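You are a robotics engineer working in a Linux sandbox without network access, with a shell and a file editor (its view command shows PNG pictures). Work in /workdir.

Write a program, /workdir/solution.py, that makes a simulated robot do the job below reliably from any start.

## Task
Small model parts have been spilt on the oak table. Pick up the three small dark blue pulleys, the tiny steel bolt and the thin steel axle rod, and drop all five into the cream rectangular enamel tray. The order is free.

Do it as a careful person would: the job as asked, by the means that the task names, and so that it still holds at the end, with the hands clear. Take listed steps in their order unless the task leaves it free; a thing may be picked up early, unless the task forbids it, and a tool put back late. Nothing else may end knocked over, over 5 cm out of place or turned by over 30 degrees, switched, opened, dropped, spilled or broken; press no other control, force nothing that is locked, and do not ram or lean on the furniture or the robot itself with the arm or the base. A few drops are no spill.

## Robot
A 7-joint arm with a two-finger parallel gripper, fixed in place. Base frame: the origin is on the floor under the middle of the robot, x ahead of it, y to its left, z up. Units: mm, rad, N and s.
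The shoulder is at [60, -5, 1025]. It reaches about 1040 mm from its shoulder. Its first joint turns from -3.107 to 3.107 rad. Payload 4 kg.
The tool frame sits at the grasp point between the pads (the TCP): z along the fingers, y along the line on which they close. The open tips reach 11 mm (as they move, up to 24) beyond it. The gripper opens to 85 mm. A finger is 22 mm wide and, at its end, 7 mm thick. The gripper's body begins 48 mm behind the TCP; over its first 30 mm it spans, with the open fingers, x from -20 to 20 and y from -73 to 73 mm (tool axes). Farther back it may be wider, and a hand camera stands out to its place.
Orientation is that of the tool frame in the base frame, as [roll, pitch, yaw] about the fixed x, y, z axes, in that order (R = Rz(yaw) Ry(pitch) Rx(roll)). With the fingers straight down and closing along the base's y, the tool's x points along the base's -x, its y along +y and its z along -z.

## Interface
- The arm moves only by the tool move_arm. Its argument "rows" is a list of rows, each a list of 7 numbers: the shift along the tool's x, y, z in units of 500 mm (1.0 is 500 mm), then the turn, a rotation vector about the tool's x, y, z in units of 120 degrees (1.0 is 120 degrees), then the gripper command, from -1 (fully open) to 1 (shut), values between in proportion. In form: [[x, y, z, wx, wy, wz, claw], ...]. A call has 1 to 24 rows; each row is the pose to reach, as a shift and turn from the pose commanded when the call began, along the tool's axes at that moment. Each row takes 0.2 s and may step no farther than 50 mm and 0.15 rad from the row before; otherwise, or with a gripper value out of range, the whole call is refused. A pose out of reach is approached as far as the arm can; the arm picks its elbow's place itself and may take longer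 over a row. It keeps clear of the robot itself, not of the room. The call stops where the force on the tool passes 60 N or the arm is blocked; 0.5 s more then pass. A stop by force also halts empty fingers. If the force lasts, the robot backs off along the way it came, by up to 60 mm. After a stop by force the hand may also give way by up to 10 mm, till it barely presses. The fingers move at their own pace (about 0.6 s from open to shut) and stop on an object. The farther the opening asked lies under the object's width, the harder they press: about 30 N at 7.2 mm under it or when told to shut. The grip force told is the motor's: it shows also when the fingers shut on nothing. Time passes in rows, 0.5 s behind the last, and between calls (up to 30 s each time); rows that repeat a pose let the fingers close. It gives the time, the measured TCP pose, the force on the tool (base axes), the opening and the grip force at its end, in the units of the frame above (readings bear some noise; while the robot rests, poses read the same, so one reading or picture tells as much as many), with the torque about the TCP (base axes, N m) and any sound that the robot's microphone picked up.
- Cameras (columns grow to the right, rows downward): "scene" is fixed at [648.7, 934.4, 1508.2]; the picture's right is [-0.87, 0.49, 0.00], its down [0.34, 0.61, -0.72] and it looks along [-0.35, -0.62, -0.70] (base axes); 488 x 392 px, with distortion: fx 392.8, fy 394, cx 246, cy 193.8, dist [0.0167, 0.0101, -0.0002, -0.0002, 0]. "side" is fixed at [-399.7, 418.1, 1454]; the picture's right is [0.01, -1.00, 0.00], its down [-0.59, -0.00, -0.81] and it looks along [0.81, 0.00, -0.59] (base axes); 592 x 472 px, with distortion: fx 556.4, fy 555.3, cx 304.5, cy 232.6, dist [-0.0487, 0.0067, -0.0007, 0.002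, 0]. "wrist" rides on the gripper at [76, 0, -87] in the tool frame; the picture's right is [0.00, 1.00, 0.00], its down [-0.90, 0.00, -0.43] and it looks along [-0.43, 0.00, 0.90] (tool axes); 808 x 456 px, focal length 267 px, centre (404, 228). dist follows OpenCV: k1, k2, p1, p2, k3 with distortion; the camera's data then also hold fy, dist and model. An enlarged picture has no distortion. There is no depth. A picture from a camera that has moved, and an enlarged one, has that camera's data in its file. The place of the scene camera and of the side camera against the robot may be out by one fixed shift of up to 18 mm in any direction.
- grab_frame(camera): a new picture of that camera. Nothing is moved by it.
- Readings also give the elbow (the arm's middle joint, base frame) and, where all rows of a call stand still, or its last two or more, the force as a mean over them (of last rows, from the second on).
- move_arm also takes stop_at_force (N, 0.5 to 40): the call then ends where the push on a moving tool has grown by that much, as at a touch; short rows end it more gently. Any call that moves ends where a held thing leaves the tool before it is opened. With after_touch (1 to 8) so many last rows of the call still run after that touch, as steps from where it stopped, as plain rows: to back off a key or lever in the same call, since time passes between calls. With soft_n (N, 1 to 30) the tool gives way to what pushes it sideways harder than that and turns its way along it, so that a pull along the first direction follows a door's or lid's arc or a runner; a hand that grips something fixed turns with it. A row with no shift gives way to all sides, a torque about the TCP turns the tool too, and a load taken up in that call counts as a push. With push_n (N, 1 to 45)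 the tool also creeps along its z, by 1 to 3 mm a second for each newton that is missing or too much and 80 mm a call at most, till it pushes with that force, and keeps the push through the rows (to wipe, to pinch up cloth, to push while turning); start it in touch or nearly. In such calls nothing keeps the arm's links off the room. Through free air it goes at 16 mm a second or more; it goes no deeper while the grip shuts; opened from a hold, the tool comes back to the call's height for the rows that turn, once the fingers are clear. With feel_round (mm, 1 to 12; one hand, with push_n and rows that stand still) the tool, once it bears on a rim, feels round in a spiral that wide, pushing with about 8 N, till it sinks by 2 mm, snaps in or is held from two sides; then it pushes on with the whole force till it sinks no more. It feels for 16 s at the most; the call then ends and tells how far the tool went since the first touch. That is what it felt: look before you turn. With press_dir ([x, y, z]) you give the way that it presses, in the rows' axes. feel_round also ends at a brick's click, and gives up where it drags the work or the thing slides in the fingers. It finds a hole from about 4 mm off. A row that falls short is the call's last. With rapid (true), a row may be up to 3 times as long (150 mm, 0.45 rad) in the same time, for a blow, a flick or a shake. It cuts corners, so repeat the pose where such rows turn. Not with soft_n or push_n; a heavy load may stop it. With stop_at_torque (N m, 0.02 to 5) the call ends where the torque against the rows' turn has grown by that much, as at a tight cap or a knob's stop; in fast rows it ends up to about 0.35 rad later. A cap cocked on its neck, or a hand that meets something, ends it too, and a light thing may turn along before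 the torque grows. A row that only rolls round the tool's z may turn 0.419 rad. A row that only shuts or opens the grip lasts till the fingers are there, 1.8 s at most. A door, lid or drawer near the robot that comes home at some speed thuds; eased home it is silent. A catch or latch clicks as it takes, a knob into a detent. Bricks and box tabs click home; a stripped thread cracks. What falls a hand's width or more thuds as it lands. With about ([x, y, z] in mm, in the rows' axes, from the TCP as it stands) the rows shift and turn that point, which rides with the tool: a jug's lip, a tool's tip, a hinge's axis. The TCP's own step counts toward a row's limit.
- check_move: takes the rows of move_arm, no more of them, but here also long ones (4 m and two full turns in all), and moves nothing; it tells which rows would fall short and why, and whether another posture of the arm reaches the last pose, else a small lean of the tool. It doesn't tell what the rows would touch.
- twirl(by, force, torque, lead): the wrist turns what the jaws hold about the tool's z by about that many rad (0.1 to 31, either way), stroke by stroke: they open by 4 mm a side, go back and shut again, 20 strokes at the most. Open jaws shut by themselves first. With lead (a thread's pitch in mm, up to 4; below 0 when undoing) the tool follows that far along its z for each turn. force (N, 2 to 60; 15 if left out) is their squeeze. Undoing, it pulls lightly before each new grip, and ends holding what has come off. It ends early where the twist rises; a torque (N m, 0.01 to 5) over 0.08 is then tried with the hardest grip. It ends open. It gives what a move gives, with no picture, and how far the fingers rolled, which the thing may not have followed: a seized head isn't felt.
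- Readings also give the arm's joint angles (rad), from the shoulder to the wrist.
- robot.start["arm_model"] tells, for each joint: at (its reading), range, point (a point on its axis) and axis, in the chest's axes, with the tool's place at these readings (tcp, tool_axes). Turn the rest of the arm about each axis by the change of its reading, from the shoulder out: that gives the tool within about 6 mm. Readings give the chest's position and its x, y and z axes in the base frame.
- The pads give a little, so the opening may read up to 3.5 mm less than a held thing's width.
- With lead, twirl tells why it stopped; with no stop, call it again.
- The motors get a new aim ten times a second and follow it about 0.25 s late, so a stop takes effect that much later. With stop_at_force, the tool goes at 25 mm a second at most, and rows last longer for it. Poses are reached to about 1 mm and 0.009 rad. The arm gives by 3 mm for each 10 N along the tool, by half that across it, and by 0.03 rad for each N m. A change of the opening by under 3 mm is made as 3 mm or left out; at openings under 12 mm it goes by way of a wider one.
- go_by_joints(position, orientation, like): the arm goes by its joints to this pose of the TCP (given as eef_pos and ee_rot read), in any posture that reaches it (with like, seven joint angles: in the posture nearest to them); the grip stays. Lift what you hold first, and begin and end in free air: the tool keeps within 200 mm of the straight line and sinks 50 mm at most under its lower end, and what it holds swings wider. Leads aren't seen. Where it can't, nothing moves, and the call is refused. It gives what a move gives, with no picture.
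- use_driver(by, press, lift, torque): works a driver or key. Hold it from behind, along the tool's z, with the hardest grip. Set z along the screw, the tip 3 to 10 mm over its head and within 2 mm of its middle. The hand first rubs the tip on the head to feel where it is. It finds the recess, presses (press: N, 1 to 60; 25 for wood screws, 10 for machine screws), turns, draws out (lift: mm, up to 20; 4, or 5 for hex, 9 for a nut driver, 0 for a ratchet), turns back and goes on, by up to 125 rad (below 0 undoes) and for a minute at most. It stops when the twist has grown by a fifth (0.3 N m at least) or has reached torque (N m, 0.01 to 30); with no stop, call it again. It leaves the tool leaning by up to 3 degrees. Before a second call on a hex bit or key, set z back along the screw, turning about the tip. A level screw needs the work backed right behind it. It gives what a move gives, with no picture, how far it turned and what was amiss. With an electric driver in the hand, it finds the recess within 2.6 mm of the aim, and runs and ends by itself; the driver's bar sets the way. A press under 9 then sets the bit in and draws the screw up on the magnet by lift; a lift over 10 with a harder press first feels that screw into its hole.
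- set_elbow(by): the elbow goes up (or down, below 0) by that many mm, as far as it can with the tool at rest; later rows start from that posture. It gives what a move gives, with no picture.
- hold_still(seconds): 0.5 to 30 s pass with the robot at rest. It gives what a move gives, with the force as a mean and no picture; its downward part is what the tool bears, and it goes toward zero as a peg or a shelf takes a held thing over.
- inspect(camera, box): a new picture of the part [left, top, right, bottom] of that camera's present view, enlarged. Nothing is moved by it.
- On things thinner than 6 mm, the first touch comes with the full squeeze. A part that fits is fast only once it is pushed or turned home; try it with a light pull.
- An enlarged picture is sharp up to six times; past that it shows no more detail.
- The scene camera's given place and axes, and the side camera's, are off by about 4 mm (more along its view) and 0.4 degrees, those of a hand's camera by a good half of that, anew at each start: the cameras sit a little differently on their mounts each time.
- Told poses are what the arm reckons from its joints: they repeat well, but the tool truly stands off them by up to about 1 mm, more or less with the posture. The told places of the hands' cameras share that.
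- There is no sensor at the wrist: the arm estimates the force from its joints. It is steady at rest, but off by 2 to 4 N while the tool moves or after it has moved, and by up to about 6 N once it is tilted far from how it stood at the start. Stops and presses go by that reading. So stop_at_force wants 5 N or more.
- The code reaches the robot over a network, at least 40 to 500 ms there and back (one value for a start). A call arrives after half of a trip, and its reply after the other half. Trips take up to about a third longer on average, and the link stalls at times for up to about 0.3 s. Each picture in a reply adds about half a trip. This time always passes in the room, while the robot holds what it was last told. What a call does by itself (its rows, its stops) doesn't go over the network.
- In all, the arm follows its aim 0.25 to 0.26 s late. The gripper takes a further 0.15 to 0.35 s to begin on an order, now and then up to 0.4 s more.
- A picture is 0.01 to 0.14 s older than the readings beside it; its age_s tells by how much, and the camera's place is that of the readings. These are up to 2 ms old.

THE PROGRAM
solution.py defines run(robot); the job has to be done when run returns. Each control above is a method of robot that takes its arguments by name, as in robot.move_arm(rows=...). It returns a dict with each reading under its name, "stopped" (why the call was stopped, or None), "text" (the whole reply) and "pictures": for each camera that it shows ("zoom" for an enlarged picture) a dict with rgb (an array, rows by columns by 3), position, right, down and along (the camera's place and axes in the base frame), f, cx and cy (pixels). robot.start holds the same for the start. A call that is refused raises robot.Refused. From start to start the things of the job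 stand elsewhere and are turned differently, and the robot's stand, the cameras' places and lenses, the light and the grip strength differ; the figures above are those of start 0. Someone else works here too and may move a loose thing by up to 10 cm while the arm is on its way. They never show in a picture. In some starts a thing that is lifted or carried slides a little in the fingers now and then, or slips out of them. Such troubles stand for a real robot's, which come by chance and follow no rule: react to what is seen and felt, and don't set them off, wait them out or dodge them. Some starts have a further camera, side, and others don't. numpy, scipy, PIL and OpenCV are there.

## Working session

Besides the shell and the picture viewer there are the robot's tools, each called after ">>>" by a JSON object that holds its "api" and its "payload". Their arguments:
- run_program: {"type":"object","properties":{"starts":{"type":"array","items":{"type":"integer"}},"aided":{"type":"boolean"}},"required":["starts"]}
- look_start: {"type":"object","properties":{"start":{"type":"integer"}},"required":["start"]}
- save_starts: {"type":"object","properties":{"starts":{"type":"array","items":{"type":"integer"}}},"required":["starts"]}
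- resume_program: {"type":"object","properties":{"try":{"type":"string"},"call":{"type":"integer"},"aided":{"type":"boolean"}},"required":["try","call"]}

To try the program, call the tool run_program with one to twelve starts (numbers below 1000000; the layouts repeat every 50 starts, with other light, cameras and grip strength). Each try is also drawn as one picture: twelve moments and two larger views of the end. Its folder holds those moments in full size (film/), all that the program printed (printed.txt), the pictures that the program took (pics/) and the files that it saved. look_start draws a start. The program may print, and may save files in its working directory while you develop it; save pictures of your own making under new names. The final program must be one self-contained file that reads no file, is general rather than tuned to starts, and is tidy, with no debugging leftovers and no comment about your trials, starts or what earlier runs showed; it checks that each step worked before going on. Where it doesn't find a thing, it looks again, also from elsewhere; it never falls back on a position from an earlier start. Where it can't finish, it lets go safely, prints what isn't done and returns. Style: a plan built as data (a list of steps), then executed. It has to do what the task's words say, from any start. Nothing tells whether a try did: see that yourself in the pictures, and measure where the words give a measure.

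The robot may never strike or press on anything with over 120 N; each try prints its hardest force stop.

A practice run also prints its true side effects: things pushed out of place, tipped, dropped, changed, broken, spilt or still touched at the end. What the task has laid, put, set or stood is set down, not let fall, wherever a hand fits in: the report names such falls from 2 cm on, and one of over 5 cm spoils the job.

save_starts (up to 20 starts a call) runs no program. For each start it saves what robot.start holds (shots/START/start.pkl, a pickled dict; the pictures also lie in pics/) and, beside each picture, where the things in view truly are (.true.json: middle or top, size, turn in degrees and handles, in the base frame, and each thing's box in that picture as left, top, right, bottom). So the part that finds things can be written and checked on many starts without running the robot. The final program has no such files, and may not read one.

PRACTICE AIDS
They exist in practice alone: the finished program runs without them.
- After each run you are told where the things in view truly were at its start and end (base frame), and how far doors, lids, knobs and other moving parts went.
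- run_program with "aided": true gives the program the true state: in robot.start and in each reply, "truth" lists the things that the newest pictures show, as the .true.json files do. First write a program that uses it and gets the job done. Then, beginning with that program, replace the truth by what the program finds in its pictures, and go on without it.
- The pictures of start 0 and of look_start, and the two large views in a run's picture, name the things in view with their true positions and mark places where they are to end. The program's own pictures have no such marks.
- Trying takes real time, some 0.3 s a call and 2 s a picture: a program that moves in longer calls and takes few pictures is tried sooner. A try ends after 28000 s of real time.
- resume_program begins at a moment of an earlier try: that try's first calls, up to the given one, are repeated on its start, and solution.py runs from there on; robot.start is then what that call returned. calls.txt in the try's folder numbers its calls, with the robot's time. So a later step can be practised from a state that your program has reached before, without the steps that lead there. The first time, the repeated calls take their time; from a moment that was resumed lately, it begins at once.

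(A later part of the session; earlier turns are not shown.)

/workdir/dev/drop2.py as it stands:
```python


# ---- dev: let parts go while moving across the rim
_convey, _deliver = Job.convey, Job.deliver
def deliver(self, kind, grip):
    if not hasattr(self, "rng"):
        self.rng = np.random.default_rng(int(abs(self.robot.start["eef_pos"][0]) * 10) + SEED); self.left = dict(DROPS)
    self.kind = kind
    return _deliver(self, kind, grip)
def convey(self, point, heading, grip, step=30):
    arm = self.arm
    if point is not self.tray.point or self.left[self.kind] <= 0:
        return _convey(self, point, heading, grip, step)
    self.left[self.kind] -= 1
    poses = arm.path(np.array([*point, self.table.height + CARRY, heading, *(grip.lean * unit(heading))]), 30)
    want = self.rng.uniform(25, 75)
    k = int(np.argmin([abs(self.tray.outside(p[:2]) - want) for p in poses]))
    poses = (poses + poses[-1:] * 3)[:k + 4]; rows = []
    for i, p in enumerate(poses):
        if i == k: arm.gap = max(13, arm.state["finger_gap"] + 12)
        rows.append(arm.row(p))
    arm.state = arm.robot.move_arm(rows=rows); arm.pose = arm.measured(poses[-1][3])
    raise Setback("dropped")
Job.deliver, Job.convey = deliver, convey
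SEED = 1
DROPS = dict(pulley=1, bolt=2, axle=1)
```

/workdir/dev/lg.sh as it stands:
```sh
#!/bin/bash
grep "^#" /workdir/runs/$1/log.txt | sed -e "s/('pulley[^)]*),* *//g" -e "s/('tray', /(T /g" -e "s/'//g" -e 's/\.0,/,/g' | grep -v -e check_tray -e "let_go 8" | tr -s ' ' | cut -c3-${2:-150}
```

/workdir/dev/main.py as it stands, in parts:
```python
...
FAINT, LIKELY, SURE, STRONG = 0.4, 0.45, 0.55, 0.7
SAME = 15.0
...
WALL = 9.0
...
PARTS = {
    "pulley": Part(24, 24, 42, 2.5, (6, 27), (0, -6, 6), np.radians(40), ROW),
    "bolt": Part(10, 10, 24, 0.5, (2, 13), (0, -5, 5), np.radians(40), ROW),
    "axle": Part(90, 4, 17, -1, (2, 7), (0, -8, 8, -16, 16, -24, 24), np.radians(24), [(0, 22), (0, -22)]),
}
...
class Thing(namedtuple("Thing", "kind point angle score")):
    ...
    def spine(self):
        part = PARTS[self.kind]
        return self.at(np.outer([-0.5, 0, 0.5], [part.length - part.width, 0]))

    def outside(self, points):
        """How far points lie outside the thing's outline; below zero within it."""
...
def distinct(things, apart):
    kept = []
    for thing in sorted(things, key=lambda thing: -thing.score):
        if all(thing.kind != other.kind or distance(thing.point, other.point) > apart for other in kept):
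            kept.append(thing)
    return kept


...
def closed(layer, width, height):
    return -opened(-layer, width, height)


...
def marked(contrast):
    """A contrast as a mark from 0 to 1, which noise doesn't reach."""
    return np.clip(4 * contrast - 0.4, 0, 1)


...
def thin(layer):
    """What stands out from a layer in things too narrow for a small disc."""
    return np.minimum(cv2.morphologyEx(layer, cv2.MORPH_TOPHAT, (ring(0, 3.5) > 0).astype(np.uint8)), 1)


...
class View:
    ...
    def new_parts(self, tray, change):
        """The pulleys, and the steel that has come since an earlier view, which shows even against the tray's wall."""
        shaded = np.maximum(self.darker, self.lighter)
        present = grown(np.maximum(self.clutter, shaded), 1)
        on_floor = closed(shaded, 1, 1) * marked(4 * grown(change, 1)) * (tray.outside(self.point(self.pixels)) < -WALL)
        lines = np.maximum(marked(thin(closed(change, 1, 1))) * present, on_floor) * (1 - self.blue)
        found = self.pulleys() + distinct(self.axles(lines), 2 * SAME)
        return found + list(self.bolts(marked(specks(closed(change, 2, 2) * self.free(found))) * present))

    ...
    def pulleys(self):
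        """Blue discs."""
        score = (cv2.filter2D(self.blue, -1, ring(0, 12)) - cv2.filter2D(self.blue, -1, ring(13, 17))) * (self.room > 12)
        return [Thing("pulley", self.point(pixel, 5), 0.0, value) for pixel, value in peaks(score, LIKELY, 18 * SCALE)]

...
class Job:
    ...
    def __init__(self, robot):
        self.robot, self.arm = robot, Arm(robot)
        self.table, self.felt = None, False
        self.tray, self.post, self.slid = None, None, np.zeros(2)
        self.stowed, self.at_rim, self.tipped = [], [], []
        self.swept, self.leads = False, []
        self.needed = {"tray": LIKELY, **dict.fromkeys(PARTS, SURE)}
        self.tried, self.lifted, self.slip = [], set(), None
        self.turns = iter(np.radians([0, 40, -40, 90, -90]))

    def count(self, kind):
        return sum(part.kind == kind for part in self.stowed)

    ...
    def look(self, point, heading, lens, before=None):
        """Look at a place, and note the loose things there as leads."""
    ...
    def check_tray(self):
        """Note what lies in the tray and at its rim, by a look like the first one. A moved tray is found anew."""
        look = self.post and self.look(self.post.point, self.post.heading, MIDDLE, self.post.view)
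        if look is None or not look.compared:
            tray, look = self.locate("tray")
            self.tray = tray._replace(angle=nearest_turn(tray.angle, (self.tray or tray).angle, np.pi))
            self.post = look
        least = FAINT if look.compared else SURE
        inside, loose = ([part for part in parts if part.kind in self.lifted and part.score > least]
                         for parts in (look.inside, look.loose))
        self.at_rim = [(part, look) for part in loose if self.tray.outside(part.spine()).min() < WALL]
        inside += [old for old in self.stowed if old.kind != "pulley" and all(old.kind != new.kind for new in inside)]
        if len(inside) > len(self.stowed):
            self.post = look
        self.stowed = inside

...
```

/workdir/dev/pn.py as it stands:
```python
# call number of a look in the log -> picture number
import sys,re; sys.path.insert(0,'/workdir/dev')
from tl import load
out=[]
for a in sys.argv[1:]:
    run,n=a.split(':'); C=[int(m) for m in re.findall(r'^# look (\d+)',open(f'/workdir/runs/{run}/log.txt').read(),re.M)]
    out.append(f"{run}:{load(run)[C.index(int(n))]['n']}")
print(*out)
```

View /workdir/v/a.png

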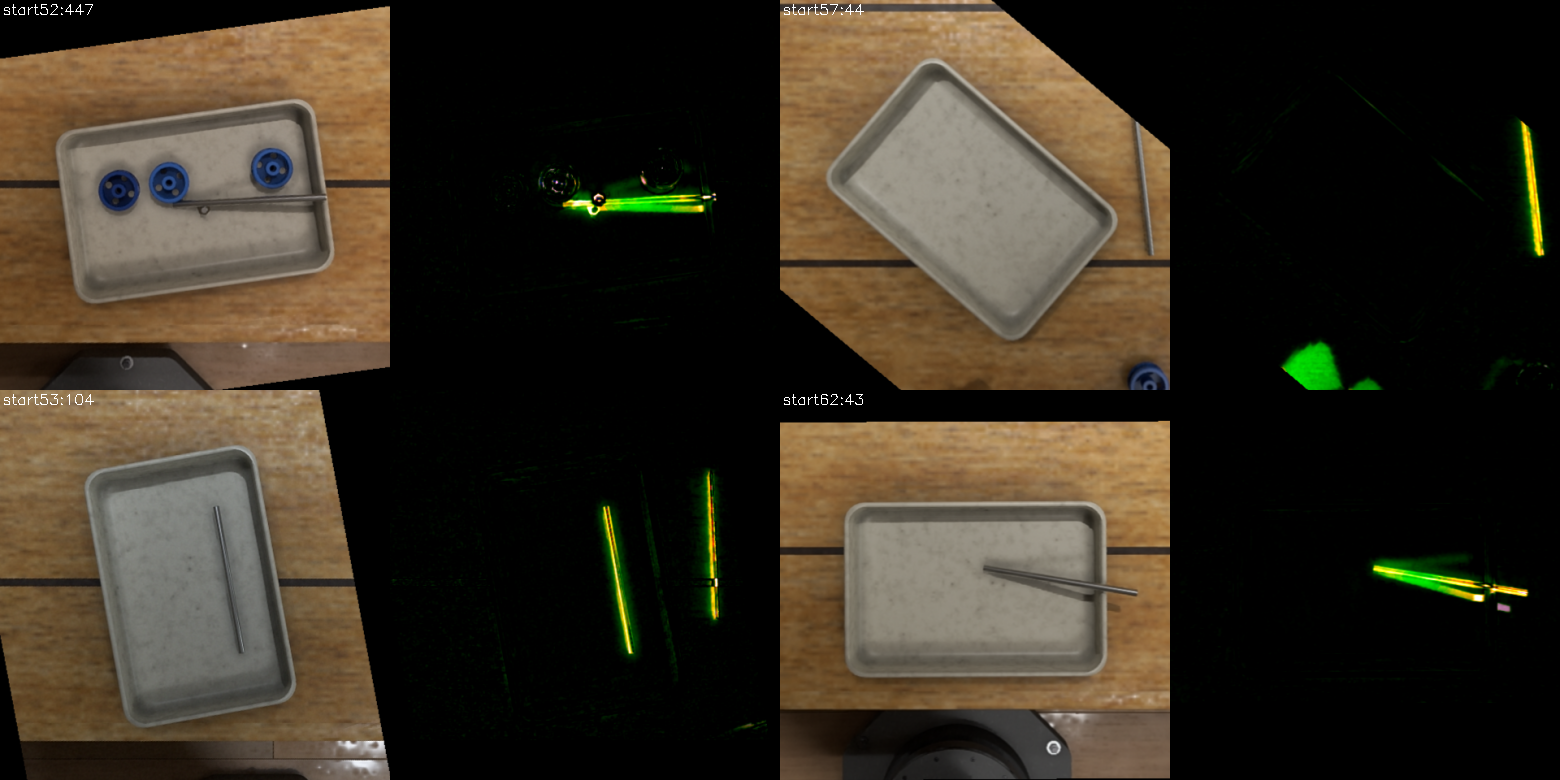

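```bash
cd /workdir; python3 - <<'E'
s=open('dev/main.py').read()
def rep(a,b):
    global s
    assert s.count(a)==1,(s.count(a),a)
    s=s.replace(a,b)
rep("""        lines = np.maximum(marked(thin(closed(change, 1, 1))) * present, on_floor) * (1 - self.blue)
        found = self.pulleys() + distinct(self.axles(lines), 2 * SAME)
""","""        lines = marked(thin(closed(change, 1, 1))) * present
        axles = [axle for marks in (lines, np.maximum(lines, on_floor)) for axle in self.axles(marks * (1 - self.blue))]
        found = self.pulleys() + distinct(axles, 2 * SAME)
""")
rep("""        least = FAINT if look.compared else SURE
        inside, loose = ([part for part in parts if part.kind in self.lifted and part.score > least]
                         for parts in (look.inside, look.loose))
        self.at_rim = [(part, look) for part in loose if self.tray.outside(part.spine()).min() < WALL]
""","""        loose = [part for part in look.loose if part.kind in self.lifted and part.score > (FAINT if look.compared else SURE)]
        self.at_rim = [(part, look) for part in loose if self.tray.outside(part.spine()).min() < WALL]
        inside = [part for part in look.inside if part.kind in self.lifted and part.score > SURE]
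""")
rep("""self.needed = {"tray": LIKELY, **dict.fromkeys(PARTS, SURE)}""","""self.needed = {"tray": LIKELY, "axle": LIKELY, "bolt": SURE, "pulley": SURE}""")
open('dev/main.py','w').write(s)
E
time python3 dev/t10.py 019 020 021; sed -i 's/^SEED = .*/SEED = 2/; s/^DROPS = .*/DROPS = dict(pulley=1, bolt=1, axle=1)/' dev/drop2.py; cat dev/main.py dev/drop2.py dev/aid.py dev/log.py > solution.py
```

```text
axle in in 13 | 59(19_58:80) 64(19_53:104) 65(19_56:132) 68(21_58:89) 69(21_51:63) 75 78 79 81 81 81 84 93
axle out loose 8 | 65(19_56:63) 73(21_58:67) 77(19_57:60) 79(19_53:71) 79(19_56:89) 82 83 84
axle out none 1 | 0(19_57:44)
axle rim in 1 | 41(19_52:447)
axle rim loose 2 | 43(21_62:43) 57(19_58:70)
axle rim none 1 | 0(21_61:44)
bolt false in 1 | 39(19_58:70)
bolt in in 9 | 83(21_62:124) 85(21_53:134) 90(21_61:119) 94(21_58:107) 94(19_56:180) 97 99 99 99
bolt in none 1 | 0(19_52:447)
bolt out loose 14 | 68(19_51:141) 73(19_51:158) 75(19_58:191) 76(21_51:112) 83(19_58:106) 87 90 92 92 93 93 94 97 99
real	2m3.345s
user	3m42.612s
sys	0m2.820s
```

>>> {"api": "run_program", "payload": {"starts": [63,64,65,66,67,68,111,112], "aided": true}}

```text
start 63: the program ran to its end; ended at 346 s after 171 calls; force stops 0; side effects: none; picture: runs/022_start63/film.png
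truly, at the start (base frame, mm): small blue pulley middle [175.0, 640.0, 765.0], turned 176.0 degrees; enamel parts tray middle [337.0, 429.0, 772.0], turned -74.0 degrees; small blue pulley middle [751.0, 221.0, 765.0], turned 31.0 degrees; small blue pulley middle [316.0, 665.0, 765.0], turned 99.0 degrees; medium steel axle middle [583.0, 252.0, 762.0], turned -97.0 degrees; medium perforated strip middle [576.0, 506.0, 761.0], turned -41.0 degrees; brass flywheel middle [506.0, 619.0, 764.0], turned -45.0 degrees
truly, at the end (base frame, mm): small blue pulley middle [343.0, 440.0, 775.0], turned -96.0 degrees; enamel parts tray middle [337.0, 429.0, 772.0], turned -74.0 degrees; small blue pulley middle [334.0, 410.0, 769.0], turned 134.0 degrees; small blue pulley middle [342.0, 380.0, 769.0], turned 127.0 degrees; small steel bolt middle [319.0, 466.0, 768.0], turned -67.0 degrees; medium steel axle middle [363.0, 433.0, 766.0], turned -165.0 degrees; brass flywheel middle [506.0, 619.0, 764.0], turned -45.0 degrees; medium perforated strip middle [576.0, 506.0, 761.0], turned -41.0 degrees; tie-on ticket middle [579.0, 619.0, 760.0], turned 160.0 degrees; grease brush middle [447.0, 732.0, 765.0], turned -37.0 degrees
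truly, parts that move: electric motor shaft turns from 0 (shut) to 360 (open) degrees: 0 at the start, 0 to 0 on the way, 0 at the end; electric motor reversing lever turns from 0 (shut) to 28 (open) degrees: 0 at the start, 0 to 0 on the way, 0 at the end; nickel motor reversing lever turns from 0 (shut) to 24 (open) degrees: -0 at the start, -0 to -0 on the way, -0 at the end; inner terminal nut turns from 0 (shut) to 360 (open) degrees: 0 at the start, 0 to 0 on the way, 0 at the end; nickel motor brake lever turns from 0 (shut) to 20 (open) degrees: -0 at the start, -0 to -0 on the way, -0 at the end; brown motor brake lever turns from 0 (shut) to 20 (open) degrees: -0 at the start, -0 to -0 on the way, -0 at the end; red motor brake lever turns from 0 (shut) to 14 (open) degrees: -0 at the start, -0 to -0 on the way, -0 at the end; crackle black clockwork motor drive shaft turns from 0 (shut) to 360 (open) degrees: 0 at the start, 0 to 0 on the way, 0 at the end
axle: dropped
bolt: dropped
bolt: the part slipped from the fingers
pulley: the part slipped from the fingers
pulley: dropped
pulley: the part slipped from the fingers
All five parts are seen lying in the tray.

start 64: the program ran to its end; ended at 549 s after 225 calls; force stops 0; side effects: none; picture: runs/022_start64/film.png
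truly, at the start (base frame, mm): small blue pulley middle [302.0, 464.0, 765.0], turned 67.0 degrees; enamel parts tray middle [551.0, 256.0, 772.0], turned -51.0 degrees; small blue pulley middle [552.0, 424.0, 765.0], turned -44.0 degrees; small blue pulley middle [367.0, 661.0, 765.0], turned 112.0 degrees; medium steel axle middle [738.0, 9.0, 762.0], turned -116.0 degrees
truly, at the end (base frame, mm): small blue pulley middle [574.0, 256.0, 780.0], turned -92.0 degrees; enamel parts tray middle [551.0, 256.0, 772.0], turned -51.0 degrees; small blue pulley middle [573.0, 255.0, 771.0], turned -133.0 degrees; small blue pulley middle [555.0, 279.0, 769.0], turned 29.0 degrees; medium steel axle middle [573.0, 239.0, 766.0], turned -134.0 degrees; electric motor reversing lever middle [828.0, 363.0, 799.0], turned to 0.0 degrees (shut 0.0, open 28.0); knurled brush cap middle [772.0, 409.0, 814.0], turned -45.0 degrees; electric motor middle [800.0, 397.0, 792.0], turned -45.0 degrees; electric motor shaft middle [771.0, 408.0, 792.0], turned to 0.0 degrees (shut 0.0, open 360.0); nickel motor reversing lever middle [869.0, 473.0, 856.0], turned to -0.0 degrees (shut 0.0, open 24.0); crackle black clockwork motor drive shaft middle [978.0, 395.0, 830.0], turned to 0.0 degrees (shut 0.0, open 360.0); smooth black clockwork motor drive shaft middle [1011.0, 350.0, 830.0], turned to 0.0 degrees (shut 0.0, open 360.0); nickel motor brake lever middle [847.0, 464.0, 808.0], turned to -0.0 degrees (shut 0.0, open 20.0); smooth black clockwork motor middle [993.0, 344.0, 798.0], turned 20.0 degrees; crackle black clockwork motor middle [960.0, 389.0, 798.0], turned 20.0 degrees; riveted black clockwork motor drive shaft middle [949.0, 449.0, 830.0], turned to 0.0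 degrees (shut 0.0, open 360.0)
truly, parts that move: electric motor shaft turns from 0 (shut) to 360 (open) degrees: 0 at the start, 0 to 0 on the way, 0 at the end; electric motor reversing lever turns from 0 (shut) to 28 (open) degrees: 0 at the start, 0 to 0 on the way, 0 at the end; nickel motor reversing lever turns from 0 (shut) to 24 (open) degrees: -0 at the start, -0 to -0 on the way, -0 at the end; nickel motor brake lever turns from 0 (shut) to 20 (open) degrees: -0 at the start, -0 to -0 on the way, -0 at the end; brown motor brake lever turns from 0 (shut) to 20 (open) degrees: -0 at the start, -0 to -0 on the way, -0 at the end; red motor reversing lever turns from 0 (shut) to 16 (open) degrees: -0 at the start, -0 to -0 on the way, -0 at the end; brown motor reversing lever turns from 0 (shut) to -24 (open) degrees: 0 at the start, 0 to 0 on the way, 0 at the end; smooth black clockwork motor drive shaft turns from 0 (shut) to 360 (open) degrees: 0 at the start, 0 to 0 on the way, 0 at the end
axle: dropped
bolt: dropped
pulley: the part slipped from the fingers
pulley: dropped
put the third pulley into the tray: no pulley was found
put the third pulley into the tray: no pulley was found
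Not done: put the third pulley into the tray

start 65: the program ran to its end; ended at 317 s after 148 calls; force stops 0; side effects: none; picture: runs/022_start65/film.png
truly, at the start (base frame, mm): small blue pulley middle [181.0, 594.0, 765.0], turned 125.0 degrees; enamel parts tray middle [405.0, 380.0, 772.0], turned 49.0 degrees; small blue pulley middle [440.0, 208.0, 765.0], turned 35.0 degrees; small blue pulley middle [125.0, 588.0, 765.0], turned 77.0 degrees; medium steel axle middle [819.0, 95.0, 762.0], turned -28.0 degrees; brass flywheel middle [505.0, 548.0, 764.0], turned -45.0 degrees; medium perforated strip middle [576.0, 435.0, 761.0], turned -41.0 degrees
truly, at the end (base frame, mm): small blue pulley middle [387.0, 373.0, 769.0], turned 95.0 degrees; enamel parts tray middle [405.0, 380.0, 772.0], turned 49.0 degrees; small blue pulley middle [406.0, 396.0, 769.0], turned 31.0 degrees; small blue pulley middle [368.0, 353.0, 769.0], turned -10.0 degrees; small steel bolt middle [425.0, 418.0, 768.0], turned 94.0 degrees; medium steel axle middle [421.0, 360.0, 766.0], turned -41.0 degrees; brass flywheel middle [505.0, 548.0, 764.0], turned -45.0 degrees; medium perforated strip middle [576.0, 435.0, 761.0], turned -41.0 degrees; tie-on ticket middle [579.0, 548.0, 760.0], turned 160.0 degrees; grease brush middle [447.0, 661.0, 765.0], turned -37.0 degrees; red thread middle [664.0, 522.0, 763.0]; knurled brush cap middle [737.0, 374.0, 814.0], turned -45.0 degrees; grease tin lid middle [502.0, 729.0, 779.0], turned -45.0 degrees; electric motor shaft middle [736.0, 373.0, 792.0], turned to 0.0 degrees (shut 0.0, open 360.0); grease tin middle [502.0, 729.0, 771.0], turned -45.0 degrees; red motor reversing lever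 middle [751.0, 536.0, 837.0], turned to -0.0 degrees (shut 0.0, open 16.0)
truly, parts that move: electric motor shaft turns from 0 (shut) to 360 (open) degrees: 0 at the start, 0 to 0 on the way, 0 at the end; electric motor reversing lever turns from 0 (shut) to 28 (open) degrees: 0 at the start, 0 to 0 on the way, 0 at the end; nickel motor reversing lever turns from 0 (shut) to 24 (open) degrees: -0 at the start, -0 to -0 on the way, -0 at the end; nickel motor brake lever turns from 0 (shut) to 20 (open) degrees: -0 at the start, -0 to -0 on the way, -0 at the end; brown motor brake lever turns from 0 (shut) to 20 (open) degrees: -0 at the start, -0 to -0 on the way, -0 at the end; red motor reversing lever turns from 0 (shut) to 16 (open) degrees: -0 at the start, -0 to -0 on the way, -0 at the end; brown motor reversing lever turns from 0 (shut) to -24 (open) degrees: 0 at the start, 0 to 0 on the way, 0 at the end; red motor brake lever turns from 0 (shut) to 14 (open) degrees: -0 at the start, -0 to -0 on the way, -0 at the end
axle: dropped
bolt: dropped
pulley: dropped
All five parts are seen lying in the tray.

start 66: the program ran to its end; ended at 284 s after 134 calls; force stops 0; side effects: none; picture: runs/022_start66/film.png
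truly, at the start (base frame, mm): small blue pulley middle [335.0, 569.0, 765.0], turned 76.0 degrees; enamel parts tray middle [457.0, 311.0, 772.0], turned 56.0 degrees; small blue pulley middle [679.0, 170.0, 765.0], turned -89.0 degrees; small blue pulley middle [404.0, 512.0, 765.0], turned 136.0 degrees; small steel bolt middle [728.0, 201.0, 764.0], turned 75.0 degrees; medium steel axle middle [710.0, 293.0, 762.0], turned -90.0 degrees
truly, at the end (base frame, mm): small blue pulley middle [457.0, 344.0, 769.0], turned 9.0 degrees; enamel parts tray middle [444.0, 320.0, 772.0], turned 55.0 degrees; small blue pulley middle [444.0, 301.0, 772.0], turned -45.0 degrees; small blue pulley middle [409.0, 289.0, 769.0], turned 104.0 degrees; small steel bolt middle [476.0, 305.0, 767.0], turned 43.0 degrees; medium steel axle middle [454.0, 311.0, 766.0], turned -35.0 degrees; medium perforated strip middle [611.0, 470.0, 761.0], turned -41.0 degrees; brass flywheel middle [541.0, 584.0, 764.0], turned -45.0 degrees; tie-on ticket middle [614.0, 584.0, 760.0], turned 160.0 degrees; knurled brush cap middle [772.0, 409.0, 814.0], turned -45.0 degrees; electric motor shaft middle [771.0, 408.0, 792.0], turned to 0.0 degrees (shut 0.0, open 360.0); red thread middle [699.0, 557.0, 763.0]; grease brush middle [482.0, 697.0, 765.0], turned -37.0 degrees
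truly, parts that move: electric motor shaft turns from 0 (shut) to 360 (open) degrees: 0 at the start, 0 to 0 on the way, 0 at the end; electric motor reversing lever turns from 0 (shut) to 28 (open) degrees: 0 at the start, 0 to 0 on the way, 0 at the end; outer terminal nut turns from 0 (shut) to 360 (open) degrees: -0 at the start, -0 to -0 on the way, -0 at the end; nickel motor reversing lever turns from 0 (shut) to 24 (open) degrees: -0 at the start, -0 to -0 on the way, -0 at the end; inner terminal nut turns from 0 (shut) to 360 (open) degrees: 0 at the start, 0 to 0 on the way, 0 at the end; nickel motor brake lever turns from 0 (shut) to 20 (open) degrees: -0 at the start, -0 to -0 on the way, -0 at the end; brown motor brake lever turns from 0 (shut) to 20 (open) degrees: -0 at the start, -0 to -0 on the way, -0 at the end; red motor brake lever turns from 0 (shut) to 14 (open) degrees: -0 at the start, -0 to -0 on the way, -0 at the end
axle: dropped
bolt: dropped
pulley: dropped
All five parts are seen lying in the tray.

start 67: the program ran to its end; ended at 245 s after 116 calls; force stops 0; side effects: none; picture: runs/022_start67/film.png
truly, at the start (base frame, mm): small blue pulley middle [199.0, 606.0, 765.0], turned 53.0 degrees; enamel parts tray middle [425.0, 320.0, 772.0], turned -96.0 degrees; small blue pulley middle [544.0, 100.0, 765.0], turned 166.0 degrees; small blue pulley middle [206.0, 505.0, 765.0], turned -94.0 degrees; small steel bolt middle [597.0, 287.0, 764.0], turned 88.0 degrees; medium steel axle middle [564.0, 235.0, 762.0], turned 50.0 degrees
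truly, at the end (base frame, mm): small blue pulley middle [434.0, 273.0, 771.0], turned 55.0 degrees; enamel parts tray middle [425.0, 320.0, 772.0], turned -96.0 degrees; small blue pulley middle [442.0, 333.0, 772.0], turned -149.0 degrees; small blue pulley middle [420.0, 365.0, 769.0], turned 151.0 degrees; small steel bolt middle [459.0, 308.0, 768.0], turned 148.0 degrees; medium steel axle middle [430.0, 308.0, 766.0], turned 167.0 degrees; medium perforated strip middle [576.0, 435.0, 761.0], turned -41.0 degrees; brass flywheel middle [506.0, 548.0, 764.0], turned -45.0 degrees; tie-on ticket middle [579.0, 548.0, 760.0], turned 160.0 degrees; electric motor shaft middle [736.0, 372.0, 792.0], turned to 0.0 degrees (shut 0.0, open 360.0); red thread middle [664.0, 521.0, 763.0]; grease brush middle [447.0, 661.0, 765.0], turned -37.0 degrees; electric motor middle [765.0, 362.0, 792.0], turned -45.0 degrees
truly, parts that move: electric motor shaft turns from 0 (shut) to 360 (open) degrees: 0 at the start, 0 to 0 on the way, 0 at the end; electric motor reversing lever turns from 0 (shut) to 28 (open) degrees: 0 at the start, 0 to 0 on the way, 0 at the end; brown motor brake lever turns from 0 (shut) to 20 (open) degrees: -0 at the start, -0 to -0 on the way, -0 at the end; red motor reversing lever turns from 0 (shut) to 16 (open) degrees: -0 at the start, -0 to -0 on the way, -0 at the end; red motor brake lever turns from 0 (shut) to 14 (open) degrees: -0 at the start, -0 to -0 on the way, -0 at the end
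axle: dropped
bolt: dropped
pulley: dropped
All five parts are seen lying in the tray.

start 68: the program ran to its end; ended at 277 s after 124 calls; force stops 0; side effects: none; picture: runs/022_start68/film.png
truly, at the start (base frame, mm): small blue pulley middle [341.0, 637.0, 765.0], turned 87.0 degrees; enamel parts tray middle [496.0, 382.0, 772.0], turned 122.0 degrees; small blue pulley middle [660.0, 314.0, 765.0], turned -32.0 degrees; small blue pulley middle [290.0, 708.0, 765.0], turned -96.0 degrees; small steel bolt middle [675.0, 428.0, 764.0], turned -179.0 degrees; medium steel axle middle [755.0, 343.0, 762.0], turned 165.0 degrees
truly, at the end (base frame, mm): small blue pulley middle [465.0, 424.0, 769.0], turned 140.0 degrees; enamel parts tray middle [496.0, 382.0, 772.0], turned 122.0 degrees; small blue pulley middle [473.0, 391.0, 769.0], turned 54.0 degrees; small blue pulley middle [489.0, 364.0, 769.0], turned -40.0 degrees; small steel bolt middle [528.0, 394.0, 768.0], turned -114.0 degrees; medium steel axle middle [521.0, 377.0, 766.0], turned -149.0 degrees; medium perforated strip middle [647.0, 506.0, 761.0], turned -41.0 degrees; brass flywheel middle [576.0, 619.0, 764.0], turned -45.0 degrees; knurled brush cap middle [807.0, 444.0, 814.0], turned -45.0 degrees; tie-on ticket middle [650.0, 619.0, 760.0], turned 160.0 degrees; electric motor shaft middle [806.0, 443.0, 792.0], turned to 0.0 degrees (shut 0.0, open 360.0); red thread middle [734.0, 592.0, 763.0]; electric motor middle [835.0, 433.0, 792.0], turned -45.0 degrees
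truly, parts that move: electric motor shaft turns from 0 (shut) to 360 (open) degrees: 0 at the start, 0 to 0 on the way, 0 at the end; electric motor reversing lever turns from 0 (shut) to 28 (open) degrees: 0 at the start, 0 to 0 on the way, 0 at the end; outer terminal nut turns from 0 (shut) to 360 (open) degrees: -0 at the start, -0 to -0 on the way, -0 at the end; nickel motor reversing lever turns from 0 (shut) to 24 (open) degrees: -0 at the start, -0 to -0 on the way, -0 at the end; inner terminal nut turns from 0 (shut) to 360 (open) degrees: 0 at the start, 0 to 0 on the way, 0 at the end; nickel motor brake lever turns from 0 (shut) to 20 (open) degrees: -0 at the start, -0 to -0 on the way, -0 at the end; brown motor brake lever turns from 0 (shut) to 20 (open) degrees: -0 at the start, -0 to -0 on the way, -0 at the end; red motor brake lever turns from 0 (shut) to 14 (open) degrees: -0 at the start, -0 to -0 on the way, -0 at the end
axle: the part slipped from the fingers
axle: dropped
bolt: dropped
pulley: dropped
pulley: the fingers did not close on the pulley
All five parts are seen lying in the tray.

start 111: the program ran to its end; ended at 522 s after 254 calls; force stops 0; side effects: tray was pushed out of place; picture: runs/022_start111/film.png
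truly, at the start (base frame, mm): small blue pulley middle [185.0, 581.0, 765.0], turned -86.0 degrees; enamel parts tray middle [487.0, 367.0, 772.0], turned -42.0 degrees; small blue pulley middle [597.0, 199.0, 765.0], turned -75.0 degrees; small blue pulley middle [313.0, 449.0, 765.0], turned -168.0 degrees; medium steel axle middle [656.0, 51.0, 762.0], turned -155.0 degrees
truly, at the end (base frame, mm): small blue pulley middle [434.0, 330.0, 775.0], turned -122.0 degrees; enamel parts tray middle [459.0, 292.0, 772.0], turned -41.0 degrees; small blue pulley middle [456.0, 311.0, 769.0], turned -156.0 degrees; small blue pulley middle [502.0, 272.0, 776.0], turned 55.0 degrees; medium steel axle middle [494.0, 261.0, 779.0], turned 20.0 degrees; electric motor reversing lever middle [828.0, 363.0, 799.0], turned to 0.0 degrees (shut 0.0, open 28.0); knurled brush cap middle [772.0, 409.0, 814.0], turned -45.0 degrees; electric motor middle [800.0, 397.0, 792.0], turned -45.0 degrees; electric motor shaft middle [771.0, 408.0, 792.0], turned to 0.0 degrees (shut 0.0, open 360.0); nickel motor reversing lever middle [869.0, 473.0, 856.0], turned to -0.0 degrees (shut 0.0, open 24.0); nickel motor brake lever middle [847.0, 464.0, 808.0], turned to -0.0 degrees (shut 0.0, open 20.0); smooth black clockwork motor middle [993.0, 344.0, 798.0], turned 20.0 degrees; crackle black clockwork motor middle [960.0, 389.0, 798.0], turned 20.0 degrees; riveted black clockwork motor middle [932.0, 441.0, 798.0], turned 21.0 degrees; brown motor reversing lever middle [854.0, 539.0, 856.0], turned to 0.0 degrees (shut 0.0, open -24.0); brown motor brake lever middle [805.0, 518.0, 808.0], turned to -0.0 degrees (shut 0.0, open 20.0)
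truly, parts that move: electric motor shaft turns from 0 (shut) to 360 (open) degrees: 0 at the start, 0 to 0 on the way, 0 at the end; electric motor reversing lever turns from 0 (shut) to 28 (open) degrees: 0 at the start, 0 to 0 on the way, 0 at the end; nickel motor reversing lever turns from 0 (shut) to 24 (open) degrees: -0 at the start, -0 to -0 on the way, -0 at the end; nickel motor brake lever turns from 0 (shut) to 20 (open) degrees: -0 at the start, -0 to -0 on the way, -0 at the end; brown motor brake lever turns from 0 (shut) to 20 (open) degrees: -0 at the start, -0 to -0 on the way, -0 at the end; red motor reversing lever turns from 0 (shut) to 16 (open) degrees: -0 at the start, -0 to -0 on the way, -0 at the end; brown motor reversing lever turns from 0 (shut) to -24 (open) degrees: 0 at the start, 0 to 0 on the way, 0 at the end; red motor brake lever turns from 0 (shut) to 14 (open) degrees: -0 at the start, -0 to -0 on the way, -0 at the end
axle: dropped
put the axle into the tray: no axle was found
bolt: dropped
pulley: dropped
put the axle into the tray: no axle was found
Not done: put the axle into the tray

start 112: the program ran to its end; ended at 432 s after 215 calls; force stops 0; side effects: none; picture: runs/022_start112/film.png
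truly, at the start (base frame, mm): small blue pulley middle [164.0, 625.0, 765.0], turned -119.0 degrees; enamel parts tray middle [390.0, 328.0, 772.0], turned -45.0 degrees; small blue pulley middle [501.0, 170.0, 765.0], turned 22.0 degrees; small blue pulley middle [131.0, 572.0, 765.0], turned -155.0 degrees; small steel bolt middle [668.0, 208.0, 764.0], turned 46.0 degrees; medium steel axle middle [591.0, 175.0, 762.0], turned 9.0 degrees; medium perforated strip middle [541.0, 470.0, 761.0], turned -41.0 degrees; brass flywheel middle [470.0, 583.0, 764.0], turned -45.0 degrees; tie-on ticket middle [544.0, 583.0, 760.0], turned 160.0 degrees
truly, at the end (base frame, mm): small blue pulley middle [359.0, 345.0, 769.0], turned -64.0 degrees; enamel parts tray middle [380.0, 339.0, 772.0], turned -45.0 degrees; small blue pulley middle [340.0, 365.0, 769.0], turned 145.0 degrees; small blue pulley middle [382.0, 323.0, 769.0], turned -112.0 degrees; medium steel axle middle [412.0, 328.0, 776.0], turned 30.0 degrees; electric motor reversing lever middle [757.0, 363.0, 799.0], turned to 0.0 degrees (shut 0.0, open 28.0); knurled brush cap middle [701.0, 409.0, 814.0], turned -45.0 degrees; electric motor middle [730.0, 397.0, 792.0], turned -45.0 degrees; electric motor shaft middle [700.0, 408.0, 792.0], turned to 0.0 degrees (shut 0.0, open 360.0); smooth black clockwork motor middle [923.0, 344.0, 798.0], turned 20.0 degrees; crackle black clockwork motor middle [889.0, 389.0, 798.0], turned 20.0 degrees; nickel motor brake lever middle [776.0, 463.0, 808.0], turned to -0.0 degrees (shut 0.0, open 20.0); riveted black clockwork motor middle [861.0, 441.0, 798.0], turned 21.0 degrees; nickel clockwork motor middle [833.0, 490.0, 807.0], turned 23.0 degrees
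truly, parts that move: electric motor shaft turns from 0 (shut) to 360 (open) degrees: 0 at the start, 0 to 0 on the way, 0 at the end; electric motor reversing lever turns from 0 (shut) to 28 (open) degrees: 0 at the start, 0 to 0 on the way, 0 at the end; nickel motor reversing lever turns from 0 (shut) to 24 (open) degrees: -0 at the start, -0 to -0 on the way, -0 at the end; nickel motor brake lever turns from 0 (shut) to 20 (open) degrees: -0 at the start, -0 to -0 on the way, -0 at the end; brown motor brake lever turns from 0 (shut) to 20 (open) degrees: -0 at the start, -0 to -0 on the way, -0 at the end; brown motor reversing lever turns from 0 (shut) to -24 (open) degrees: 0 at the start, 0 to 0 on the way, 0 at the end; red motor brake lever turns from 0 (shut) to 14 (open) degrees: -0 at the start, -0 to -0 on the way, -0 at the end; red motor reversing lever turns from 0 (shut) to 16 (open) degrees: -0 at the start, -0 to -0 on the way, -0 at the end
axle: dropped
put the axle into the tray: no axle was found
bolt: dropped
pulley: dropped
put the axle into the tray: no axle was found
Not done: put the axle into the tray
```

```bash
cd /workdir; for s in 111 112; do dev/lg.sh 022_start$s | head -22; echo; done; dev/lg.sh 022_start64 | sed -n '20,50p'; grep -A12 "deliver pulley" runs/022_start64/log.txt | tail -32 | cut -c1-140
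```

```text
look 8 [151. 765.] 450 [(bolt, 304, 735, 0.44)] 
look 11 [376. 537.] 450 [(T 483, 369, 0.52), (bolt, 413, 405, 0.51)] 
look 14 [601. 310.] 450 [(T 486, 369, 0.98), (bolt, 650, 234, 0.97)] 
look 17 [826. 83.] 450 [(axle, 653, 54, 0.83), (bolt, 818, 228, 0.43), (bolt, 804, 246, 0.42)] 
look 19 [486. 369.] 330 [(T 484, 369, 1.12), ] 
look 21 [653. 54.] 235 [(axle, 657, 54, 0.88), (bolt, 719, 104, 0.37)] 
pick [axle, [657.13, 54.39], -1.14, 0.88] [[647.2, 76.24], -1.14, 0, -24]
deliver axle [[647.2, 76.24], -1.14, 0, -24]
let_go 1
look 33 [486. 369.] 330 [(T 475, 316, 0.99), (axle, 511, 280, 0.49), (bolt, 537, 234, 0.57)] 
look 35 [475. 316.] 330 [(T 475, 314, 1.05), (bolt, 538, 240, 0.35)] 
look 37 [514. 317.] 235 [(T 478, 318, 0.76), (bolt, 526, 247, 0.43)] 
look 40 [514. 317.] 450 [(T 476, 315, 1.11), (axle, 511, 281, 0.41), (bolt, 650, 234, 0.98)] 
look 42 [511. 280.] 235 [(T 477, 312, 0.62), (bolt, 526, 241, 0.4), (bolt, 575, 326, 0.38), (bolt, 542, 240, 0.36)] 
make_room [axle, [513.65, 316.72], -0.76, 1.0]
look 50 [457. 295.] 330 [(T 457, 294, 0.74), (axle, 491, 261, 0.38), (bolt, 514, 218, 0.36)] 
look 52 [514. 317.] 235 [(T 459, 296, 0.48), (axle, 491, 263, 0.53)] 
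look 55 [514. 317.] 450 [(T 458, 295, 0.74), (axle, 489, 260, 0.53), (axle, 458, 352, 0.39), (axle, 488, 326, 0.38), (bolt, 649, 234, 0.98)] 
look 57 [489. 260.] 235 [(T 458, 292, 0.37), (bolt, 575, 325, 0.41), (bolt, 517, 217, 0.4)] 
look 59 [458. 352.] 235 [(T 423, 288, 0.45)] 
look 62 [488. 326.] 235 [(T 461, 293, 0.44)] 
look 65 [151. 765.] 450 [(bolt, 305, 735, 0.43)] 

look 8 [111. 732.] 450 [] 
look 11 [338. 506.] 450 [(T 390, 335, 0.65), (bolt, 351, 402, 0.49)] 
look 14 [565. 280.] 450 [(T 395, 330, 0.78), (axle, 591, 179, 0.79), (bolt, 667, 212, 0.97)] 
look 17 [791. 54.] 450 [] 
look 19 [395. 330.] 330 [(T 390, 333, 1.1), ] 
look 21 [591. 179.] 235 [(axle, 589, 176, 0.84), (bolt, 664, 209, 0.96)] 
pick [axle, [589.03, 176.41], -1.42, 0.84] [[589.03, 176.41], 1.72, 0, 0]
deliver axle [[589.03, 176.41], 1.72, 0, 0]
let_go 1
look 33 [395. 330.] 330 [(axle, 424, 304, 0.39)] cmp
look 35 [437. 296.] 235 [(T 394, 330, 0.65), (axle, 424, 309, 0.44)] 
look 38 [437. 296.] 450 [(T 390, 331, 1.22), (axle, 419, 309, 0.52)] 
look 40 [419. 309.] 235 [(T 388, 329, 0.69)] 
make_room [axle, [437.39, 296.21], 2.36, 1.0]
look 48 [383. 340.] 330 [(axle, 403, 326, 0.53), (T 379, 342, 1.15)] 
look 50 [437. 296.] 235 [(T 384, 340, 0.57)] 
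look 53 [437. 296.] 450 [(axle, 401, 327, 0.57), (T 379, 341, 1.22), ] 
look 56 [111. 732.] 450 [] 
look 59 [338. 506.] 450 [(T 379, 343, 0.76), (bolt, 340, 412, 0.43)] 
look 62 [565. 280.] 450 [(axle, 400, 324, 0.85), (T 383, 340, 0.71), (bolt, 667, 211, 0.97)] 
look 65 [791. 54.] 450 [(bolt, 763, 212, 0.35)] 
look 68 [845. -62.] 450 [] 

deliver bolt [[602.89, 361.35], 0.42, 0, -5.0]
look 69 [555. 258.] 330 [(bolt, 517, 285, 1.0)] cmp
look 71 [304. 465.] 235 [] 
pick [pulley, [304.08, 464.44], 0, 0.92] [[304.08, 464.44], 1.2, 0, 0.0]
deliver pulley [[304.08, 464.44], 1.2, 0, 0.0]
let_go 1
look 82 [370. 662.] 235 [] 
pick [pulley, [369.09, 661.63], 0, 0.88] [[369.26, 661.86], 0.94, 0.02, 0.29]
deliver pulley [[369.26, 661.86], 0.94, 0.02, 0.29]
let_go 1
look 94 [555. 258.] 330 [] cmp
look 96 [518. 335.] 235 [(bolt, 517, 286, 0.87), (T 554, 257, 0.61), ] 
look 98 [510. 355.] 235 [(bolt, 517, 286, 0.88), (T 553, 257, 0.5), ] 
pick [pulley, [510.12, 354.91], 0, 0.9] [[510.12, 354.91], -0.63, 0, 0.0]
deliver pulley [[510.12, 354.91], -0.63, 0, 0.0]
look 112 [555. 258.] 330 [(axle, 570, 242, 0.85)] cmp
look 114 [554. 424.] 235 [] 
pick [pulley, [553.59, 424.0], 0, 0.86] [[553.59, 424.0], 0.68, 0, 0.0]
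deliver pulley [[553.59, 424.0], 0.68, 0, 0.0]
look 130 [555. 258.] 330 [] cmp
look 132 [328. 454.] 235 [] 
look 134 [361. 439.] 235 [] 
pick [pulley, [360.97, 438.48], 0, 0.89] [[360.97, 438.48], 0.94, 0, 0.0]
deliver pulley [[360.97, 438.48], 0.94, 0, 0.0]
look 150 [555. 258.] 330 [(axle, 574, 239, 0.65), (bolt, 540, 275, 0.37)] cmp
look 153 [149. 768.] 450 [] 
look 156 [376. 542.] 450 [] 
look 159 [602. 316.] 450 [(axle, 574, 239, 0.45), (bolt, 517, 286, 0.9), (T 553, 257, 1.08)] 
look 162 [828. 90.] 450 [(bolt, 836, 211, 0.46)] 
look 165 [881. -27.] 450 [] 
look 168 [683. 171.] 450 [(T 555, 257, 0.75), (axle, 585, 229, 0.47)] 
# look 112 [555. 258.] 330 [('pulley', 552.0, 276.0, 0.82), ('axle', 570.0, 242.0, 0.85)] cmp
113 t289.7 rows 7 claw 0.23  [517.3 393.2 904.4] gap 32.9 f [-0.3  1.4  0.8] 
# look 114 [554. 424.] 235 [('pulley', 554.0, 424.0, 0.86)] 
# pick ['pulley', [553.59, 424.0], 0.0, 0.86] [[553.59, 424.0], 0.68, 0.0, 0.0]
--
# deliver pulley [[553.59, 424.0], 0.68, 0.0, 0.0]
121 t310.4 rows 4 claw 1.00  [553.6 381.5 827.1] gap 23.6 f [ 0.  -0.4  1. ] 
122 t312.9 rows 7 claw 1.00  [554.1 306.1 826.7] gap 23.6 f [ 0.1 -0.6  1.5] 
123 t314.9 rows 5 claw 1.00  [553.8 256.4 826.4] gap 23.6 f [-0.9  0.1  0.4] 
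125 t317.5 rows 2 claw 1.00  [572.2 253.2 826.7] gap 23.6 f [-1.2 -1.1  0.8] 
# let_go 8.0
126 t320.5 rows 10 claw 1.00 F [572.7 253.3 792.3] gap 23.6 f [-0.5 -1.3  4.3] 
127 t322.8 rows 4 claw 0.23  [572.5 253.5 790.3] gap 32.9 f [ 0.  -1.8  1.3] 
# check_tray
128 t324.6 rows 3 claw 0.23  [572.3 253.8 902.4] gap 32.9 f [-0.1 -0.6  1.6] 
129 t328.4 rows 14 claw 0.23  [526.3 235.6 998.7] gap 32.9 f [0.  0.6 0.5] 
# look 130 [555. 258.] 330 [('pulley', 554.0, 277.0, 0.89)] cmp
131 t333.6 rows 9 claw 0.23  [304.3 413.1 903.8] gap 32.9 f [-0.6 -0.4  0.4] 
--
# deliver pulley [[360.97, 438.48], 0.94, 0.0, 0.0]
141 t358.0 rows 5 claw 1.00  [413.9 397.9 826.9] gap 24.0 f [1.  0.1 2. ] 
142 t360.3 rows 7 claw 1.00  [498.3 313.5 826.3] gap 24.0 f [ 1.5 -0.2  0.7] 
143 t362.4 rows 5 claw 1.00  [554.6 256.  826.8] gap 24.0 f [ 0.3 -1.1  2.5] 
145 t364.9 rows 2 claw 1.00  [572.1 252.9 826.8] gap 24.0 f [-0.6 -0.3  1. ] 
# let_go 8.0
146 t367.8 rows 10 claw 1.00 F [572.9 253.7 802. ] gap 24.0 f [0.6 0.1 1.9] stopped in row 9: the force on the tool changed by as much as wa
147 t370.3 rows 4 claw 0.22  [572.9 253.6 802. ] gap 32.9 f [0.8 0.2 0.5] 
# check_tray
148 t372.0 rows 3 claw 0.22  [572.6 253.6 902.6] gap 32.9 f [-1.2 -0.3  2.1] 
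149 t375.9 rows 14 claw 0.22  [526.6 234.9 999.1] gap 32.9 f [-0.8 -0.5  2. ] 
# look 150 [555. 258.] 330 [('pulley', 556.0, 279.0, 0.91), ('pulley', 575.0, 255.0, 0.76), ('axle', 574.0, 239.0, 0.65), ('bolt', 540.0, 27
151 t382.8 rows 16 claw 0.22  [ 127.2  679.  1107.7] gap 32.9 f [ 0.2 -0.4  0.9] 
```

```bash
cd /workdir; python3 dev/tl.py $(python3 dev/pn.py 022_start64:112 022_start64:130 022_start64:150 022_start111:35 022_start111:42 022_start111:50 022_start111:57 022_start112:33 022_start112:35 022_start112:40 022_start112:48 022_start112:62)
```

```text
022_start64 142 [('bolt', [515.0, 285.0, 768.0], 124.0), ('axle', [572.0, 238.0, 766.0], -134.0)]
022_start64 162 [('bolt', [515.0, 285.0, 768.0], 124.0), ('axle', [573.0, 239.0, 766.0], -134.0)]
022_start64 185 [('bolt', [515.0, 285.0, 768.0], 124.0), ('axle', [573.0, 239.0, 766.0], -134.0)]
022_start111 46 [('bolt', [653.0, 232.0, 764.0], -127.0), ('axle', [517.0, 282.0, 780.0], 0.0)]
022_start111 55 [('axle', [517.0, 282.0, 780.0], 0.0)]
022_start111 66 [('axle', [495.0, 262.0, 779.0], 5.0)]
022_start111 75 [('axle', [495.0, 262.0, 779.0], 5.0)]
022_start112 43 [('bolt', [668.0, 208.0, 764.0], 46.0), ('axle', [422.0, 307.0, 778.0], 40.0)]
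022_start112 46 [('bolt', [668.0, 208.0, 764.0], 46.0), ('axle', [422.0, 307.0, 778.0], 40.0)]
022_start112 53 [('bolt', [668.0, 208.0, 764.0], 46.0), ('axle', [422.0, 307.0, 778.0], 40.0)]
022_start112 63 [('bolt', [668.0, 208.0, 764.0], 46.0), ('axle', [406.0, 323.0, 777.0], 40.0)]
022_start112 79 [('bolt', [668.0, 208.0, 764.0], 46.0), ('axle', [406.0, 323.0, 777.0], 40.0)]
```

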